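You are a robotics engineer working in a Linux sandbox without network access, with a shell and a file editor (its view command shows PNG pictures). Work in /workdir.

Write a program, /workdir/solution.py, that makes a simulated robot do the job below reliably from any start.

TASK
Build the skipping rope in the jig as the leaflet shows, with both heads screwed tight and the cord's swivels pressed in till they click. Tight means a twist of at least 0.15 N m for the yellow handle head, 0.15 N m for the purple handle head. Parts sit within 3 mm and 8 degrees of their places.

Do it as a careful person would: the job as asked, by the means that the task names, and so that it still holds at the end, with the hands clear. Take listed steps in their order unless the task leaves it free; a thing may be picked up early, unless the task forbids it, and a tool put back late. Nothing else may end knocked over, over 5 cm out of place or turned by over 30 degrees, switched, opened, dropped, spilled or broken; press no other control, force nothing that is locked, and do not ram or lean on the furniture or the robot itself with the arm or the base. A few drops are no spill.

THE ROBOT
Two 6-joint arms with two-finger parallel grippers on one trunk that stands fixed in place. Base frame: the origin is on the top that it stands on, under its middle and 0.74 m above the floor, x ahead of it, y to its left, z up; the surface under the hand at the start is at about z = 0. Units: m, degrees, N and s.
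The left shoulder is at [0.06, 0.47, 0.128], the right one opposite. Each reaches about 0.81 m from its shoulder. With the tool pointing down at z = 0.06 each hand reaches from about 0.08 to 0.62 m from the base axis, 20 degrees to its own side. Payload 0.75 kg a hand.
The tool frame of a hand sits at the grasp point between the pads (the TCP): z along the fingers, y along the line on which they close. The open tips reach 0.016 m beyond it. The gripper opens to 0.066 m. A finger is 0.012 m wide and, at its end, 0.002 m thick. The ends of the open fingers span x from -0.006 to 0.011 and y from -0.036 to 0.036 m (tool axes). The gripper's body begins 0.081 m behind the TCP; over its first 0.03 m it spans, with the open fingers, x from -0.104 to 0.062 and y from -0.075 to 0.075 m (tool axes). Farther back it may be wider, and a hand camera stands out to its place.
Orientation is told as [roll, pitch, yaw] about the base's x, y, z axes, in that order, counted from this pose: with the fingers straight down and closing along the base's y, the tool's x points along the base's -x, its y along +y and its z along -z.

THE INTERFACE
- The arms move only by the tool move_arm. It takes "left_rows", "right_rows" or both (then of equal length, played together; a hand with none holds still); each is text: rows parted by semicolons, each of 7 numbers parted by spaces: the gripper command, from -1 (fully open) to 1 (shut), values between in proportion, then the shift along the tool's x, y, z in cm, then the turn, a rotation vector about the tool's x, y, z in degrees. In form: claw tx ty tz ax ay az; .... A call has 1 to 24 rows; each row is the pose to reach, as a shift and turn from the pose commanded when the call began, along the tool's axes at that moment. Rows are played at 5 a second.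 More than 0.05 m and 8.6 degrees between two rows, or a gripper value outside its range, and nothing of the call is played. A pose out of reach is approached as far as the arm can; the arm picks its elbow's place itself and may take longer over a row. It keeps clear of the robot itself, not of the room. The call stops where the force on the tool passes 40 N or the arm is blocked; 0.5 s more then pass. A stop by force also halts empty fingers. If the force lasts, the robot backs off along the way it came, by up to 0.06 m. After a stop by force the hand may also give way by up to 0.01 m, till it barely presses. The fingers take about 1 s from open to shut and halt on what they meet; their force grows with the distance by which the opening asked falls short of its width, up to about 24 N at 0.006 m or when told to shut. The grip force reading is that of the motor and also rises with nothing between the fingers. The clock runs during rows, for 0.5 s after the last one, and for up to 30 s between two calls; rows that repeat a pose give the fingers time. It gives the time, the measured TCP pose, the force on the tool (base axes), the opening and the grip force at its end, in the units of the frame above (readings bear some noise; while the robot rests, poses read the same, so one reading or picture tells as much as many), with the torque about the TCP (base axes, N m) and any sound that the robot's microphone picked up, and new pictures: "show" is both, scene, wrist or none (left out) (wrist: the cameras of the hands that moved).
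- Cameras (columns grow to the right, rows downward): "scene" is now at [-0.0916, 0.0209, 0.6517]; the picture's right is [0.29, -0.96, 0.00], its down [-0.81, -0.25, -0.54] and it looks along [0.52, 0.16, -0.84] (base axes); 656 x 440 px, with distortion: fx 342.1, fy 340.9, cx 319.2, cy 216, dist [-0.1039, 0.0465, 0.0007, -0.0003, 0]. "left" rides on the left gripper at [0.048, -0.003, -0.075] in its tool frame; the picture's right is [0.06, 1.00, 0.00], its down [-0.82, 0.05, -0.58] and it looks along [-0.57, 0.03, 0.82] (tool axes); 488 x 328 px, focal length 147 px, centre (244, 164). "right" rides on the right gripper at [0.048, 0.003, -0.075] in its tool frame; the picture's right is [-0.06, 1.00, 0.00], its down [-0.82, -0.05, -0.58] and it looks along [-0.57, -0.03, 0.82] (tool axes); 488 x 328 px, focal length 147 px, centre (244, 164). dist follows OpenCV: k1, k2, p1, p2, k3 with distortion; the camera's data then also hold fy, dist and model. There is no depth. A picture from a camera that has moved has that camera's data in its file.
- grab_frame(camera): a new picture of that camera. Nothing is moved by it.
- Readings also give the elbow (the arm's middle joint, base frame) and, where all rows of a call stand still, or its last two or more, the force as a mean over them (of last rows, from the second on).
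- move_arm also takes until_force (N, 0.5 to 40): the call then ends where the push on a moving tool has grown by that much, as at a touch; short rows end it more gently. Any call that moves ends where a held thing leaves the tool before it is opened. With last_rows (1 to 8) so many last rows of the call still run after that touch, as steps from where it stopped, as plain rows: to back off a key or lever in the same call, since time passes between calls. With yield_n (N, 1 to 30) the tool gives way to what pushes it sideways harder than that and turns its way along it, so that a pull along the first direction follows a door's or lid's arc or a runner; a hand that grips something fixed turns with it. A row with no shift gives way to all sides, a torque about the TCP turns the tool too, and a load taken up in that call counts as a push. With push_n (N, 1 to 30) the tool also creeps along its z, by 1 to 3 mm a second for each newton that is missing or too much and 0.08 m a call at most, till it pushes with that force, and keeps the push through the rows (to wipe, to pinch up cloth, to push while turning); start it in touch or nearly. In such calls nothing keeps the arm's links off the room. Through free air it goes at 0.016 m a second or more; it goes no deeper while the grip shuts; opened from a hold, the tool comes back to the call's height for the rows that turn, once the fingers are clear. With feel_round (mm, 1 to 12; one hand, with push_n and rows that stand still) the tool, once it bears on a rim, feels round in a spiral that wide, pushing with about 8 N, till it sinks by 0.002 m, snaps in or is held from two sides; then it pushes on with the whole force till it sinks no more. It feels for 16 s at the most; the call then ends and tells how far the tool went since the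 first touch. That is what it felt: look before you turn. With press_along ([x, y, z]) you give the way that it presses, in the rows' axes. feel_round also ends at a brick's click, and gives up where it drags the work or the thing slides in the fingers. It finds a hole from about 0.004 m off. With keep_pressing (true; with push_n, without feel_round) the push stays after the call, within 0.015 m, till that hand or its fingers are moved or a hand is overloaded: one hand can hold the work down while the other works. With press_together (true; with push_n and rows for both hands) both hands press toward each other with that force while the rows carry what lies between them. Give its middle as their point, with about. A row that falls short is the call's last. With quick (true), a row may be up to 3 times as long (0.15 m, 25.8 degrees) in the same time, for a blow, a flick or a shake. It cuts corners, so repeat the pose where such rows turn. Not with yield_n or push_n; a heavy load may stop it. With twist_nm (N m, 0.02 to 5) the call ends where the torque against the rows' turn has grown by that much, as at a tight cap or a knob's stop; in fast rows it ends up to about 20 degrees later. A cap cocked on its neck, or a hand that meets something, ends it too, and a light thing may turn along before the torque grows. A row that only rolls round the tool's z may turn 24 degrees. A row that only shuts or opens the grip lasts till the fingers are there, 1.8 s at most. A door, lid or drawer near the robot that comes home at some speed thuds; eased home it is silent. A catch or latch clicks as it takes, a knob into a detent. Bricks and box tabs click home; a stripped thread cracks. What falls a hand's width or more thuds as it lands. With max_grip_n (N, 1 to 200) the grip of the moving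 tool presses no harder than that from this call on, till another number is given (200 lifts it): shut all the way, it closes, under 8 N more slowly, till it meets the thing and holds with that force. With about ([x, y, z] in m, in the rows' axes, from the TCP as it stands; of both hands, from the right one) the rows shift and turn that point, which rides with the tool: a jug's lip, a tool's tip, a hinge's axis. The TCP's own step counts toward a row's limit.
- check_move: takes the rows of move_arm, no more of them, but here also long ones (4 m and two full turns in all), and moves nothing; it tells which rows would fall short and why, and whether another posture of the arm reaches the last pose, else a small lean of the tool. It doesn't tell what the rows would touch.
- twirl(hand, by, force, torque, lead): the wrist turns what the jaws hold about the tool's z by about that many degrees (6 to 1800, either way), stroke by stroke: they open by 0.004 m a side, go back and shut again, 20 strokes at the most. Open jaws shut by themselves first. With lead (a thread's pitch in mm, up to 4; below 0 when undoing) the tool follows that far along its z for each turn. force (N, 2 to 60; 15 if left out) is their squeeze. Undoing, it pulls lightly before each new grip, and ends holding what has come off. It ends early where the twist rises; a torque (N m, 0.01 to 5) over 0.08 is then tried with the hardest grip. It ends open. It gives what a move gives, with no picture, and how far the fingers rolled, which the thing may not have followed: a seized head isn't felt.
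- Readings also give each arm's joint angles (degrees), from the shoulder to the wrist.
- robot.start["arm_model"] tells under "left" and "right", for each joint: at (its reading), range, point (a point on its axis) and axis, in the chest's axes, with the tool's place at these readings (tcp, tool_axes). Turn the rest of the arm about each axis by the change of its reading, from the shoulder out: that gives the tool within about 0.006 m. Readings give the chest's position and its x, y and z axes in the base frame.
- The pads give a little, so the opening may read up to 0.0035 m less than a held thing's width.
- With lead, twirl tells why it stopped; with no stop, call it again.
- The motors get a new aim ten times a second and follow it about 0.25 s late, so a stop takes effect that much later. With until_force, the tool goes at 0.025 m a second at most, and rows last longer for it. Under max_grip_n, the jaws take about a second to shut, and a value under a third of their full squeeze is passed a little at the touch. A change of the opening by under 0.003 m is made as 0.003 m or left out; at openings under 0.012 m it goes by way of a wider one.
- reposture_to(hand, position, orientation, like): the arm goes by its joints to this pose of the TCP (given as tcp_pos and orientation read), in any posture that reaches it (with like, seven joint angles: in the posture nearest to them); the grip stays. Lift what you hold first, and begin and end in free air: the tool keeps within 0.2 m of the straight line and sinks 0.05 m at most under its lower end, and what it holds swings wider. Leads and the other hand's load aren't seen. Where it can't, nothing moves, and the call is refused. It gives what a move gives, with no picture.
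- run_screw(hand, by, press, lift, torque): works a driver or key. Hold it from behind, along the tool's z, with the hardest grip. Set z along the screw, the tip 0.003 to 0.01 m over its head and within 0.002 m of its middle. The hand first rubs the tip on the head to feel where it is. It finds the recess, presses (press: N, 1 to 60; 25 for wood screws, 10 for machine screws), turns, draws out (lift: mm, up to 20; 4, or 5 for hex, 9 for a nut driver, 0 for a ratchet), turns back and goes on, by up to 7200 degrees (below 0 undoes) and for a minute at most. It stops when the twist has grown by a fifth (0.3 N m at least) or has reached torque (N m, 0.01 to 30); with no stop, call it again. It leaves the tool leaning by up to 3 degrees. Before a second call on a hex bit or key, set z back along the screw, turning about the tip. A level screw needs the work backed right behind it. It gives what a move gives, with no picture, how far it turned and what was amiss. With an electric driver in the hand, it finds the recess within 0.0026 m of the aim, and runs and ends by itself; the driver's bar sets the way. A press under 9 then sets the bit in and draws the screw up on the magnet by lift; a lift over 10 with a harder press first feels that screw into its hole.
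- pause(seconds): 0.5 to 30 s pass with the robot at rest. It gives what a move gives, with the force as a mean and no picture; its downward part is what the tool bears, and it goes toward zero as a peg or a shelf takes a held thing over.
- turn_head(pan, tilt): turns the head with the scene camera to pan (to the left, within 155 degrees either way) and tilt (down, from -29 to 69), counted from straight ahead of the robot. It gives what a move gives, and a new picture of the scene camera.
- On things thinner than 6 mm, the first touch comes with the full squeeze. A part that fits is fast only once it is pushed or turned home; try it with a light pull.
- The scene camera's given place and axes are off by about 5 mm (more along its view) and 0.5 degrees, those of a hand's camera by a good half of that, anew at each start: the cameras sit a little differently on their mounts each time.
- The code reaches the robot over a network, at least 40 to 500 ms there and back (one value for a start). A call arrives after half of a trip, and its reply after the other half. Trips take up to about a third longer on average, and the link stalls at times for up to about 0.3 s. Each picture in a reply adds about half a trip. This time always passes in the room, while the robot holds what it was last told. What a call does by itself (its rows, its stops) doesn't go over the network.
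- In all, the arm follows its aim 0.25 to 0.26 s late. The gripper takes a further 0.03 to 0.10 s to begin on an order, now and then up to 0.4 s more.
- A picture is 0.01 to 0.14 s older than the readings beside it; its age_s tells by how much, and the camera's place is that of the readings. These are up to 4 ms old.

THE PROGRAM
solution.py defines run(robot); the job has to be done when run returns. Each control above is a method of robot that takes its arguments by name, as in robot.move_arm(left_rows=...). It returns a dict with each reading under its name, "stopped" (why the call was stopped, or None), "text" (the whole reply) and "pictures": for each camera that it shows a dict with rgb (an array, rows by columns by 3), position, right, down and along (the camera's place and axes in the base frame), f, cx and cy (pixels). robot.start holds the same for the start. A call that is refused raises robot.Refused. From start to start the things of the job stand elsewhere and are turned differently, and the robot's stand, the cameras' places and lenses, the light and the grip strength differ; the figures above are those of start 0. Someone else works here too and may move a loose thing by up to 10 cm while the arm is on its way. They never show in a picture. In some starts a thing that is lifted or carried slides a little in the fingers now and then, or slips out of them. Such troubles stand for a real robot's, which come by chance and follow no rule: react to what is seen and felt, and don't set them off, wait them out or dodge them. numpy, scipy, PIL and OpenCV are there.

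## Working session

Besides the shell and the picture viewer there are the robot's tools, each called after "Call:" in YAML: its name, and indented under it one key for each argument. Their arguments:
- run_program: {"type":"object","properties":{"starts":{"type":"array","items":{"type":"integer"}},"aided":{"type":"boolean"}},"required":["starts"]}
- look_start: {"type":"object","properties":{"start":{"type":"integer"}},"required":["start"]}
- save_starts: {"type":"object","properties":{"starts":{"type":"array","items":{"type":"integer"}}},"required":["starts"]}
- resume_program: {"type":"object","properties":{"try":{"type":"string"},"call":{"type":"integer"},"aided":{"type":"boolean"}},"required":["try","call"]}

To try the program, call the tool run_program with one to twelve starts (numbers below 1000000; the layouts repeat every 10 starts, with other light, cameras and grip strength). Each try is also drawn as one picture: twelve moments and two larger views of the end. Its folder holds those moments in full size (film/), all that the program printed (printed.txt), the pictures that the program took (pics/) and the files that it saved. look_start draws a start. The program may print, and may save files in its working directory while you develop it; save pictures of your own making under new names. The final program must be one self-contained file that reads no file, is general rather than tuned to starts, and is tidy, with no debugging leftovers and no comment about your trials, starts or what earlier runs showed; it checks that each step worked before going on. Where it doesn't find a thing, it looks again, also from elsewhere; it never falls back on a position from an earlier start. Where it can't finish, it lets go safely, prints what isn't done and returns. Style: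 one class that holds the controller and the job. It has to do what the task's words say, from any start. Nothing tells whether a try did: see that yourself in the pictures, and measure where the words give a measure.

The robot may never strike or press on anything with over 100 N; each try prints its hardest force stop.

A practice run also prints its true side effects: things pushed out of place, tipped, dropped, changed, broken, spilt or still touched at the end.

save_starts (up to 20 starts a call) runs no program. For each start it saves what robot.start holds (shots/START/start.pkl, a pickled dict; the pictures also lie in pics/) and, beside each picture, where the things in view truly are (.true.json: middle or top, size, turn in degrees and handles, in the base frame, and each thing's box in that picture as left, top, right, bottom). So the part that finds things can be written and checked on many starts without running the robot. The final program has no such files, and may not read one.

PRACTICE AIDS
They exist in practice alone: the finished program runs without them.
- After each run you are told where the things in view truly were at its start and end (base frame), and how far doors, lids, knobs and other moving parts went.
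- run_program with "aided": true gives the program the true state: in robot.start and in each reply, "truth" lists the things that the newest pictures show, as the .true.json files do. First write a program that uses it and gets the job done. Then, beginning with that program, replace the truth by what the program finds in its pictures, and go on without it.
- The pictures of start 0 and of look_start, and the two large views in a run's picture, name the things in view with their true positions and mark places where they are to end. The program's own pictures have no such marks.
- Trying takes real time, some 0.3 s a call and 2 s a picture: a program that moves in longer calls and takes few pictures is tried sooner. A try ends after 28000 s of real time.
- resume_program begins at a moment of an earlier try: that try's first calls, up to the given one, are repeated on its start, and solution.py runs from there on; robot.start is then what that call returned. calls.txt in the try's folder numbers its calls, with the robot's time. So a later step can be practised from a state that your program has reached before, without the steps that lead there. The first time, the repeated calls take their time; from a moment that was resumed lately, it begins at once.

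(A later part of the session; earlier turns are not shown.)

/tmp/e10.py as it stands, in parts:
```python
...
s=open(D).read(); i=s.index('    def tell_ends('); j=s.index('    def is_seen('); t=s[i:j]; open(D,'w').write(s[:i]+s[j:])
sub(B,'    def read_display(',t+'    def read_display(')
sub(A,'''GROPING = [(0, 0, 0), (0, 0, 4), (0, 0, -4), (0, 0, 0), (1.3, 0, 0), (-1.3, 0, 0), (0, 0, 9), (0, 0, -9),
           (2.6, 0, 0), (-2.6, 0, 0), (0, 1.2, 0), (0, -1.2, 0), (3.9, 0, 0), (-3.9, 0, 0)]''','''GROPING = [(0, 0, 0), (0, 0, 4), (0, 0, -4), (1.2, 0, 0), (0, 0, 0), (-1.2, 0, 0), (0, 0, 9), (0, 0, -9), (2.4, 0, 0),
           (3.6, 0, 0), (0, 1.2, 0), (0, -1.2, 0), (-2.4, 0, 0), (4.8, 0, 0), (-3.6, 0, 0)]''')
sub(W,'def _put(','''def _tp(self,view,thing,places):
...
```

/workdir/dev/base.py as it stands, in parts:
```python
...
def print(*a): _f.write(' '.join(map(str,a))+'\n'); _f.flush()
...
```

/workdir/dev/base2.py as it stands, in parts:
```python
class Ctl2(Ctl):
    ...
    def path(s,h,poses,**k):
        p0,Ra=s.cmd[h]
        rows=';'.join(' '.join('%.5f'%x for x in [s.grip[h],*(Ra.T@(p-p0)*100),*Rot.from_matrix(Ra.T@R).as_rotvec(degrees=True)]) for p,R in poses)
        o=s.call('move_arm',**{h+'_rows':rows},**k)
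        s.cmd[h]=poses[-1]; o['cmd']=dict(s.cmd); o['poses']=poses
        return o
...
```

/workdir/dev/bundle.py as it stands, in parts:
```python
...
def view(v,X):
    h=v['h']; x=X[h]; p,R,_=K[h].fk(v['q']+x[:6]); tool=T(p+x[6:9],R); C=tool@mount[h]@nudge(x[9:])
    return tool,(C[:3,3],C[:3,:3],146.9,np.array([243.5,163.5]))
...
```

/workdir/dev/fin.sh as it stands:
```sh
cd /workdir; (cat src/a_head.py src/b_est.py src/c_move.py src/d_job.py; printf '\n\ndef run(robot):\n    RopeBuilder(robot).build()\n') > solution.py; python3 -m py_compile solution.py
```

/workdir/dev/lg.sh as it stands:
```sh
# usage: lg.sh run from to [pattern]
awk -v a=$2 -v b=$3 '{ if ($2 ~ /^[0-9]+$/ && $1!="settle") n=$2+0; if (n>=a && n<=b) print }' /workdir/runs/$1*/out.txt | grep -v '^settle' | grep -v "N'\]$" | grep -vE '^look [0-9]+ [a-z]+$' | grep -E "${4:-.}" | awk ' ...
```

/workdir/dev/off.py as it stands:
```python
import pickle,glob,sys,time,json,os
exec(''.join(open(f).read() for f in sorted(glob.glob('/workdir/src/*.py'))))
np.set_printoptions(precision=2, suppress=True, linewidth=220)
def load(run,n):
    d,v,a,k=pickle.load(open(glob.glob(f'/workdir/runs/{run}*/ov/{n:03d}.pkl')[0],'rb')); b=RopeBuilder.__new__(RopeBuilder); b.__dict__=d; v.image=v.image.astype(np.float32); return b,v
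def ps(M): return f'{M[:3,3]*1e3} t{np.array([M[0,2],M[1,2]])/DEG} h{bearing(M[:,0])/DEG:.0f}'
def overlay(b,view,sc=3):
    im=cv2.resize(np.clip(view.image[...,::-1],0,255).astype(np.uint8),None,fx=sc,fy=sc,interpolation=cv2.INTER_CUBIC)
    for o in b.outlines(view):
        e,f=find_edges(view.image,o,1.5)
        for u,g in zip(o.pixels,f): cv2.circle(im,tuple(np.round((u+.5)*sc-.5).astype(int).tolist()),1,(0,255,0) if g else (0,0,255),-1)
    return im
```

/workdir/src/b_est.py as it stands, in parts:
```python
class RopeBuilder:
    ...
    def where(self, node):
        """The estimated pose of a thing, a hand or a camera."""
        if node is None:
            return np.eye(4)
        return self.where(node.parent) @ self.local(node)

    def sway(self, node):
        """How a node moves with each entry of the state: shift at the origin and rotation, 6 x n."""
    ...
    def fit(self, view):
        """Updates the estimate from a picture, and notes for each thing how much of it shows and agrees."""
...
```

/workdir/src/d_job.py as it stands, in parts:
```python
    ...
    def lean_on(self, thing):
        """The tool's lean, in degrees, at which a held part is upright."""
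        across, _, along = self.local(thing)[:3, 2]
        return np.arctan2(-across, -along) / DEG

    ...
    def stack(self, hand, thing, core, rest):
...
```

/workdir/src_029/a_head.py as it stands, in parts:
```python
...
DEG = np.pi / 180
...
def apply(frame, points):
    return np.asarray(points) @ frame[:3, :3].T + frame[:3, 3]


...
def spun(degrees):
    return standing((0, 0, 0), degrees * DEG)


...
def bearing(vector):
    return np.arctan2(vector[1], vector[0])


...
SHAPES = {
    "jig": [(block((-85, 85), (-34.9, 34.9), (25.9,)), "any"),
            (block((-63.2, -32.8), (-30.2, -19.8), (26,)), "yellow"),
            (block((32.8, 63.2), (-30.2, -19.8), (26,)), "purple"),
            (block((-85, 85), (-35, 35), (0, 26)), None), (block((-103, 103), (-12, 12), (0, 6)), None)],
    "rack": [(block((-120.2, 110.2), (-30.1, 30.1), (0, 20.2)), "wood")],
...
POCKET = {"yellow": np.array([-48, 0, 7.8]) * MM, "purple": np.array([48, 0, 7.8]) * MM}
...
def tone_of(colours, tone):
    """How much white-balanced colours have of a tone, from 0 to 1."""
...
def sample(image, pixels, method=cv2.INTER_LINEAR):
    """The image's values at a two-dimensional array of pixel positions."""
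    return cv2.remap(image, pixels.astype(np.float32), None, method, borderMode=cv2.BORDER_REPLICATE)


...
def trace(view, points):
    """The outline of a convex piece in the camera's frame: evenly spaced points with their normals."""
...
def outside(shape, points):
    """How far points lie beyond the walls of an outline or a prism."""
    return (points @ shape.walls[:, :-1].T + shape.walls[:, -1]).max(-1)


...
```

```bash
cd /workdir; grep -E '^(BIAS|display|tighten|TRUE)' runs/030_start109/out.txt | awk '{ if ($1=="TRUE") { for(i=1;i<=NF;i++) if ($i=="yaw") printf " %s:%s",($2=="skip"?"counter":$4),$(i+1)} else printf "\n%s",$0 }'
```

```text
BIAS 0
display 941 -100.1 counter:-100.0 core:-91.0 head:27.0
tighten True 6 68 to 62 [-0.02, 0.03, 0.39]
display 974 -89.6 counter:-89.0 core:-90.0 head:23.0
BIAS 7
display 977 -89.8 counter:-89.0 core:-90.0 head:23.0
tighten True 6 74 to 66 [-0.01, 0.0, 0.37]
display 1012 -100.3 counter:-100.0 core:-91.0 head:25.0
BIAS 0
display 1015 -100.2 counter:-100.0 core:-91.0 head:25.0
tighten True 6 72 to 64 [0.0, -0.02, 0.33]
display 1048 -91.5 counter:-91.0 core:-91.0 head:26.0
BIAS -8
display 1051 -90.9 counter:-91.0 core:-91.0 head:26.0
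tighten True 6 69 to 62 [-0.04, 0.0, 0.43]
display 1084 -84.2 counter:-84.0 core:-91.0 head:23.0
BIAS -1
display 1087 -84.1 counter:-84.0 core:-91.0 head:23.0
tighten True 6 73 to 66 [-0.05, -0.02, 0.32]
display 1122 -88.9 counter:-89.0 core:-90.0 head:27.0
BIAS 5
display 1125 -89.7 counter:-89.0 core:-90.0 head:27.0
tighten True 6 70 to 62 [0.01, -0.01, 0.34]
display 1159 -96.8 counter:-96.0 core:-91.0 head:23.0
BIAS -2
display 1162 -96.2 counter:-96.0 core:-91.0 head:23.0
tighten True 7 72 to 64 [0.01, 0.03, 0.46]
display 1195 -89.6 counter:-89.0 core:-90.0 head:24.0
BIAS -9
display 1198 -89.7 counter:-89.0 core:-90.0 head:24.0
tighten True 6 72 to 65 [-0.02, -0.02, 0.34]
display 1232 -81.2 counter:-81.0 core:-90.0 head:26.0
BIAS 0
display 1235 -81.4 counter:-81.0 core:-90.0 head:26.0
tighten True 6 69 to 62 [0.04, 0.02, 0.36]
display 1268 -91.7 counter:-92.0 core:-91.0 head:24.0
```

```bash
cd /workdir; cat > dev/t26.py <<'E'
exec(open('/workdir/dev/off.py').read())
import re
for d in sorted(glob.glob('/workdir/runs/029*')):
    L=open(d+'/out.txt').read().split('\n')
    for col in POCKET:
        n=None; out=[]
        for i,l in enumerate(L):
            if l.startswith('look '): n=int(l.split()[1])
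            if l.startswith(f'hovering {col} swivel'):
                T=[x for x in L[i+1:i+6] if x.startswith(f'TRUE {col} swivel')]
                b,v=load(os.path.basename(d),n); b.fit(v); s=b.swivels[col]; P=b.where(s)
                sd=np.sqrt((b.sway(s)@b.covariance@b.sway(s).T)[5,5])/DEG
                out.append(f"est {bearing(P[:,0])/DEG:.0f}±{sd:.1f} true {T[0].split()[6] if T else None} hand {bearing(b.where(s.parent)[:,1])/DEG-90:.0f}")
        E=[x for x in L if x.startswith(f'TRUE {col} swivel') and 'yaw' in x]
        print(d[-3:],col,out[0],'|',out[-1],'| end',E[-1].split()[7])
E
OMP_NUM_THREADS=1 python3 dev/t26.py
```

```text
100 yellow est -90±0.4 true -89.0 hand -40 | est -90±0.3 true -88.0 hand -39 | end -88.0Traceback (most recent call last):
  File "/workdir/dev/t26.py", line 15, in <module>
    print(d[-3:],col,out[0],'|',out[-1],'| end',E[-1].split()[7])
                                                ~^^^^
IndexError: list index out of range
```

```bash
cd /workdir; sed -i "s/'| end',E\[-1\].split()\[7\]/'| end',E and E[-1].split()[7]/" dev/t26.py; OMP_NUM_THREADS=1 python3 dev/t26.py
```

```text
100 yellow est -90±0.4 true -89.0 hand -40 | est -90±0.3 true -88.0 hand -39 | end -88.0
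100 purple est -90±0.5 true None hand 6 | est -90±0.5 true None hand 6 | end []
101 yellow est -89±0.3 true -90.0 hand -23 | est -89±0.3 true -90.0 hand -23 | end -91.0
101 purple est -90±0.5 true None hand 31 | est -90±0.5 true None hand 31 | end []
102 yellow est -90±0.3 true -89.0 hand -25 | est -90±0.3 true -89.0 hand -25 | end -89.0
102 purple est -90±0.6 true None hand 24 | est -90±0.6 true None hand 24 | end []
103 yellow est -89±0.5 true -86.0 hand -32 | est -90±0.4 true -86.0 hand -32 | end -85.0
103 purple est -89±0.6 true None hand 25 | est -89±0.6 true None hand 25 | end []
104 yellow est -90±0.4 true -88.0 hand -40 | est -90±0.4 true -88.0 hand -40 | end -87.0
104 purple est -90±0.5 true None hand 7 | est -90±0.5 true None hand 7 | end []
105 yellow est -89±0.5 true -92.0 hand -46 | est -89±0.5 true -92.0 hand -46 | end -92.0
105 purple est -89±0.3 true None hand 49 | est -89±0.3 true None hand 49 | end []
106 yellow est -90±0.4 true -91.0 hand -32 | est -90±0.4 true -91.0 hand -32 | end -92.0
106 purple est -91±0.5 true None hand 23 | est -91±0.5 true None hand 23 | end []
107 yellow est -90±0.3 true -90.0 hand -40 | est -90±0.3 true -90.0 hand -40 | end -89.0
107 purple est -91±0.5 true None hand 23 | est -91±0.5 true None hand 23 | end []
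108 yellow est -91±0.4 true -80.0 hand -34 | est -91±0.4 true -80.0 hand -34 | end -80.0
108 purple est -90±0.4 true None hand 23 | est -90±0.4 true None hand 23 | end []
109 yellow est -90±0.3 true -89.0 hand -24 | est -90±0.3 true -89.0 hand -24 | end -89.0
109 purple est -91±0.5 true None hand 23 | est -91±0.5 true None hand 23 | end []
114 yellow est -90±0.4 true -90.0 hand -40 | est -90±0.4 true -90.0 hand -40 | end -89.0
114 purple est -90±0.5 true None hand 8 | est -90±0.5 true None hand 8 | end []
115 yellow est -89±0.5 true -90.0 hand -47 | est -89±0.5 true -90.0 hand -47 | end -91.0
115 purple est -89±0.4 true None hand 48 | est -89±0.4 true None hand 48 | end []
```

```bash
cd /workdir; W=120 sh dev/lg.sh 029_start108 980 1161 'HELD|hover|STEP|TRUE.*swivel' | head -40
```

```text
STEP 980 yellow swivel on yellow head
look 1005 left HELD 0.7 [10. -0.3 28.9] t[-28.6 0.5] h-119
look 1018 left HELD 0.8 [10.1 -0.4 29. ] t[-28.6 0.7] h-119
look 1019 right HELD 0.6 [10.1 -0.3 29. ] t[-28.6 0.6] h-119
look 1029 left HELD 0.7 [10.1 -0.4 29.1] t[-28.6 0.6] h-119
look 1030 right HELD 0.8 [10.1 -0.3 29. ] t[-28.6 0.6] h-119
look 1038 left HELD 0.7 [10.1 -0.3 29. ] t[-28.6 0.7] h-119
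look 1039 right HELD 0.8 [10.1 -0.3 29. ] t[-28.6 0.7] h-119
hovering yellow swivel [-0.4 1.2 6. ] at [289. 183.3 177.8]
TRUE yellow swivel [0.288, 0.189, 0.193] -80.0 1 [0.178, 0.208]
TRUE yellow swivel [0.288, 0.188, 0.178] yaw -80.0 tilt 0 [0.163, 0.193]
STEP 1062 purple swivel on purple head
look 1073 right HELD 0.8 [12.1 0.4 28.8] t[-28.7 -0.6] h-69
look 1084 right HELD 0.7 [12.2 0.3 28.9] t[-28.7 -0.8] h-69
look 1085 left wcou:0.4 HELD 1.0 [12.1 0.2 29. ] t[-28.8 -0.8] h-69
look 1100 right HELD 0.8 [12. 0.3 29.1] t[-28.7 -0.9] h-69
look 1101 left HELD 0.9 [12. 0.3 29.2] t[-28.8 -0.8] h-69
look 1107 right HELD 0.8 [12. 0.3 29.2] t[-28.8 -1. ] h-69
look 1108 left HELD 0.9 [12. 0.3 29.2] t[-28.8 -1. ] h-69
look 1123 right HELD 0.6 [12. 0.3 29.2] t[-28.8 -1.1] h-69
look 1124 left HELD 0.9 [12. 0.2 29.2] t[-28.9 -1. ] h-69
look 1126 right HELD 0.7 [12. 0.2 29.3] t[-28.9 -1.1] h-69
look 1127 left HELD 0.9 [12. 0.2 29.3] t[-28.9 -1.1] h-69
hovering purple swivel [-0.1 -0.9 6.4] at [288.1 84.8 178.1]
TRUE yellow swivel [0.288, 0.188, 0.178] yaw -80.0 tilt 0 [0.163, 0.193]
```

```bash
cd /workdir; OMP_NUM_THREADS=1 python3 dev/zoom.py 029_start108 'yellow swivel' 20 $(ls runs/029_start108/ov | grep -E '^(98|99)[0-9].pkl' | tail -1 | cut -c1-3) 1005 1018 1019 1038 1039
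```

```text
(no output)
```

View /workdir/v/z.png

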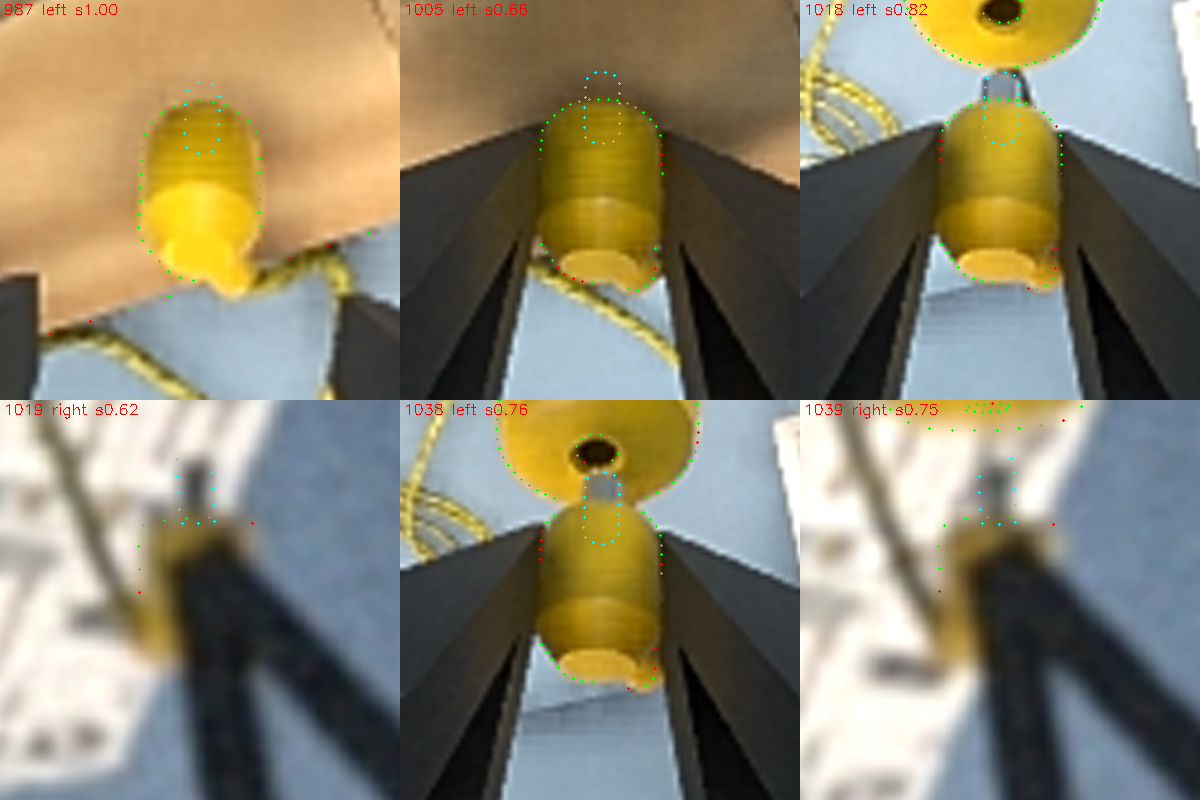

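```bash
cd /workdir; cat > dev/t27.py <<'E'
exec(open('/workdir/dev/off.py').read())
def spout(b,view,s):
    place=np.linalg.inv(b.where(view.camera))@b.where(s)
    body=trace(view,apply(place,SHAPES['swivel'][0][0]))
    pixels=np.stack(np.meshgrid(*np.linspace(body.low-15,body.high+15,150).T),-1)
    level=(tone_of(sample(view.image,pixels),s.colour)-.6)*(outside(body,pixels)>1)
    A=np.arange(-30,31,2)
    M=[outside(trace(view,apply(place@spun(a),SHAPES['swivel'][1][0])),pixels)<0 for a in A]
    sc=np.array([level[m].sum() for m in M]); ar=np.array([(level[m]!=0).sum() for m in M])
    return A[sc.argmax()],sc.max(),ar[sc.argmax()]
for d in sorted(glob.glob('/workdir/runs/029*'))+sorted(glob.glob('/workdir/runs/024*')):
    L=open(d+'/out.txt').read().split('\n')
    for col,h in zip(POCKET,('left','right')):
        n=None; out=[]; on=False; ns=[]; T=None
        for i,l in enumerate(L):
            if l.startswith('STEP'): on=f'{col} swivel' in l
            if on and l.startswith('look ') and 'HELD' in l and l.split()[2]==h and int(l.split()[1]) not in ns: ns.append(int(l.split()[1]))
            if on and l.startswith(f'hovering {col} swivel'):
                T=[x for x in L[i+1:i+6] if x.startswith(f'TRUE {col} swivel')]; break
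        for n in ns[:5]:
            b,v=load(os.path.basename(d),n); b.fit(v); s=b.swivels[col]; P=b.where(s)
            a,sc,ar=spout(b,v,s); out.append(f'{a:+d}({sc:.0f}/{ar})')
        print(d[-3:],col,'true',T and round(float(T[0].split()[6])-bearing(P[:,0])/DEG),'lean',round(b.lean_on(s)),*out)
E
OMP_NUM_THREADS=1 python3 dev/t27.py
```

```text
100 yellow true 1 lean 30 -4(18/119) +0(18/140) +2(23/150) +0(17/139)
100 purple true [] lean 54 -26(0/0) -28(0/0) -26(0/0) -26(0/0) -26(0/0)
101 yellow true -1 lean 20 +2(-3/131) -2(6/116) -2(4/117) -2(3/117)
101 purple true [] lean 39 +4(1/4) +2(1/13) +2(1/11) +0(2/22) +0(2/20)
102 yellow true 1 lean 20 +0(-5/142) -2(-5/133) -4(-11/128)
102 purple true [] lean 40 -2(0/0) -2(0/0) -2(0/0)
103 yellow true 4 lean 39 +4(11/80) +0(3/56) +0(3/60) +2(4/71) +0(1/62)
103 purple true [] lean 40 +0(0/1) -2(0/7) -2(0/7)
104 yellow true 2 lean 40 -30(0/0) -30(0/0) -30(0/0) -30(0/0) -30(0/0)
104 purple true [] lean 48 -24(0/0) -24(0/0) -24(0/0) -24(0/0) -24(0/0)
105 yellow true -3 lean 48 -6(7/75) -8(6/63) -8(6/58)
105 purple true [] lean 30 +12(10/122) +8(21/145) +8(26/144) +8(23/145) +10(23/135)
106 yellow true -1 lean 40 -8(0/6) -30(0/0) -30(0/0) -30(0/0) -30(0/0)
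106 purple true [] lean 40 -2(0/1) -2(0/0) -2(0/0) +0(0/0)
107 yellow true 0 lean 20 -4(-10/179) -2(11/189) -4(21/167) -4(17/169) -4(14/174)
107 purple true [] lean 40 -2(0/0) -2(0/0) -2(0/0) -2(0/0) -2(0/0)
108 yellow true 11 lean 30 +0(11/101) +6(13/130) +6(17/130) +6(15/131)
108 purple true [] lean 30 +0(9/66) +2(17/58) +0(18/63) +2(16/57) +4(17/53)
109 yellow true 1 lean 20 +0(-12/140) -4(-3/127) -2(-1/132)
109 purple true [] lean 40 +0(2/5) -2(2/11) -2(2/9) -2(2/8) -2(1/6)
114 yellow true 0 lean 40 -30(0/0) -4(0/74) -4(0/71) -4(0/71) -4(1/70)
114 purple true [] lean 48 -20(0/0) -20(0/0) -20(0/0) -20(0/0) -20(0/0)
115 yellow true 0 lean 47 +0(20/108) -2(12/93) -6(8/68) -6(8/67) -4(7/78)
115 purple true [] lean 30 +6(15/135) +4(28/145) +2(30/156)
t60 yellow true 3 lean 31 -6(23/105) -6(17/105) -4(17/116) -4(15/115) +0(19/147)
t60 purple true [] lean 52 -26(0/0) -26(0/0) -26(0/0)
t61 yellow true -1 lean 19 +0(-8/112) -4(-1/105) -4(-2/106) -4(-0/108) -4(0/113)
t61 purple true [] lean 40 -4(21/61) -2(14/49) -2(15/48) -2(12/46) -2(10/43)
t62 yellow true -1 lean 20 +2(3/151) -2(-6/136) -2(-5/138) -2(-0/140) -2(-5/139)
t62 purple true [] lean 40 -2(0/0) -2(0/0) -2(0/0)
t63 yellow true 2 lean 38 -2(1/35) -30(0/0) -30(0/0)
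t63 purple true [] lean 40 -2(0/0) -2(0/0) -2(0/0) -2(0/0) -2(0/0)
t64 yellow true 2 lean 40 +0(10/81) +0(4/80) +0(5/79) -2(4/70)
t64 purple true [] lean 48 -20(0/0) -20(0/0) -20(0/0) -20(0/0) -22(0/0)
t65 yellow true -2 lean 48 -2(12/92) -8(6/50) -4(9/79)
t65 purple true [] lean 29 +12(-7/107) +2(7/167) +4(-4/156) +4(23/154)
t66 yellow true 1 lean 40 +0(4/42) -4(1/25) -4(1/25) -30(0/0) -30(0/0)
t66 purple true [] lean 40 +2(0/0) +0(0/0) +0(0/0) +2(0/0) +2(0/0)
t67 yellow true 1 lean 30 +0(-4/111) -4(5/89) -2(2/105)
t67 purple true [] lean 40 +2(0/3) +0(2/11) +0(1/9) -2(2/21) +0(2/11)
t68 yellow true 2 lean 30 +2(19/154) -4(4/114) -4(0/114) -4(3/119) -6(0/104)
t68 purple true [] lean 30 +0(22/63) +0(20/62) +0(19/62) +2(19/54)
t69 yellow true -6 lean 17 -2(-9/150) -6(-31/149) -8(-30/146)
t69 purple true [] lean 40 -2(0/0) -2(0/0) +0(0/0)
```

```bash
cd /workdir; export OMP_NUM_THREADS=1; (timeout 550 python3 dev/t21.py 029 > /tmp/a.txt 2>&1 &  timeout 550 python3 dev/t21.py 024 > /tmp/b.txt 2>&1; wait); cat /tmp/a.txt /tmp/b.txt | cut -c1-200; sh dev/fin.sh; cp -r src src_031; cp solution.py dev/final_031.py; wc solution.py; awk 'length>121' solution.py | wc -l; grep -nE 'open\(|pickle|truth|log\(' solution.py; python3 -m pyflakes solution.py 2>&1 | head; tail -5 solution.py
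```

```text
029_start100 [464. 344.] s0.00 l0.89 l0.00 l0.93 l0.87 l0.00 l0.00 l0.96 r0.00 r0.00
029_start101 [450. 312.] s0.97 l0.00 l0.00 l0.89 l0.91 l0.00 l0.92 l0.95 r0.00 r0.00
029_start102 [431. 368.] s0.95 l0.93 l0.00 l0.84 l0.00 l0.00 l0.00 l0.89 r0.00 r0.00
029_start103 [444. 395.] s0.97 l0.98 l0.00 l0.00 l0.00 l0.00 l0.00 l0.96 r0.00 r0.00
029_start104 [466. 438.] s0.96 l0.86 l0.93 l0.00 l0.00 l0.00 l0.00 l0.84 r0.00 r0.00
029_start105 [451. 395.] s0.00 l0.96 l0.00 l0.00 l0.00 l0.00 l0.00 l0.99 r0.00 r0.00
029_start106 [451. 309.] s0.96 l0.98 l0.00 l0.91 l0.91 l0.00 l0.91 l0.96 r0.00 r0.00
029_start107 [430. 367.] s0.97 l0.98 l0.00 l0.89 l0.00 l0.00 l0.00 l0.88 r0.00 r0.00
029_start108 [432. 354.] s0.00 l0.97 l0.00 l0.86 l0.00 l0.00 l0.00 l0.89 r0.00 r0.00
029_start109 [454. 437.] s0.00 l0.96 l0.94 l0.00 l0.00 l0.00 l0.00 l0.95 r0.00 r0.00
029_start114 [471. 443.] s0.97 l0.87 l0.90 l0.00 l0.00 l0.00 l0.00 l0.00 r0.00 r0.00
029_start115 [449. 390.] s0.98 l0.94 l0.00 l0.00 l0.00 l0.00 l0.00 l0.98 r0.00 r0.00
024_start60 [462. 361.] s0.90 l0.96 l0.00 l0.88 l0.78 l0.00 l0.00 l0.91 r0.00 r0.00
024_start61 [452. 308.] s0.96 l0.88 l0.00 l0.94 l0.80 l0.00 l0.79 l0.87 r0.00 r0.00
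024_start62 [434. 360.] s0.96 l0.97 l0.00 l0.92 l0.91 l0.00 l0.00 l0.93 r0.00 r0.00
024_start63 [440. 400.] s0.97 l0.96 l0.00 l0.00 l0.00 l0.00 l0.00 l0.97 r0.00 r0.00
024_start64 [468. 446.] s0.98 l0.88 l0.94 l0.00 l0.00 l0.00 l0.00 l0.86 r0.00 r0.00
024_start65 [458. 388.] s0.00 l0.94 l0.00 l0.00 l0.00 l0.00 l0.00 l0.93 r0.00 r0.00
024_start66 [441. 307.] s0.96 l0.00 l0.00 l0.89 l0.90 l0.00 l0.91 l0.93 r0.00 r0.00
024_start67 [429. 368.] s0.97 l0.96 l0.00 l0.89 l0.00 l0.00 l0.00 l0.88 r0.00 r0.00
024_start68 [431. 359.] s0.89 l0.94 l0.00 l0.00 l0.00 l0.00 l0.00 l0.88 r0.00 r0.00
024_start69 [453. 441.] s0.96 l0.94 l0.92 l0.00 l0.00 l0.00 l0.00 l0.00 r0.00 r0.00
 1757 11301 95481 solution.py
2
899:        rises = np.convolve(np.log(levels + 5), np.sign(np.arange(7, -8, -1)) / 7, "valid")
python3.13: No module named pyflakes
            self.withdraw(hand)


def run(robot):
    RopeBuilder(robot).build()
```

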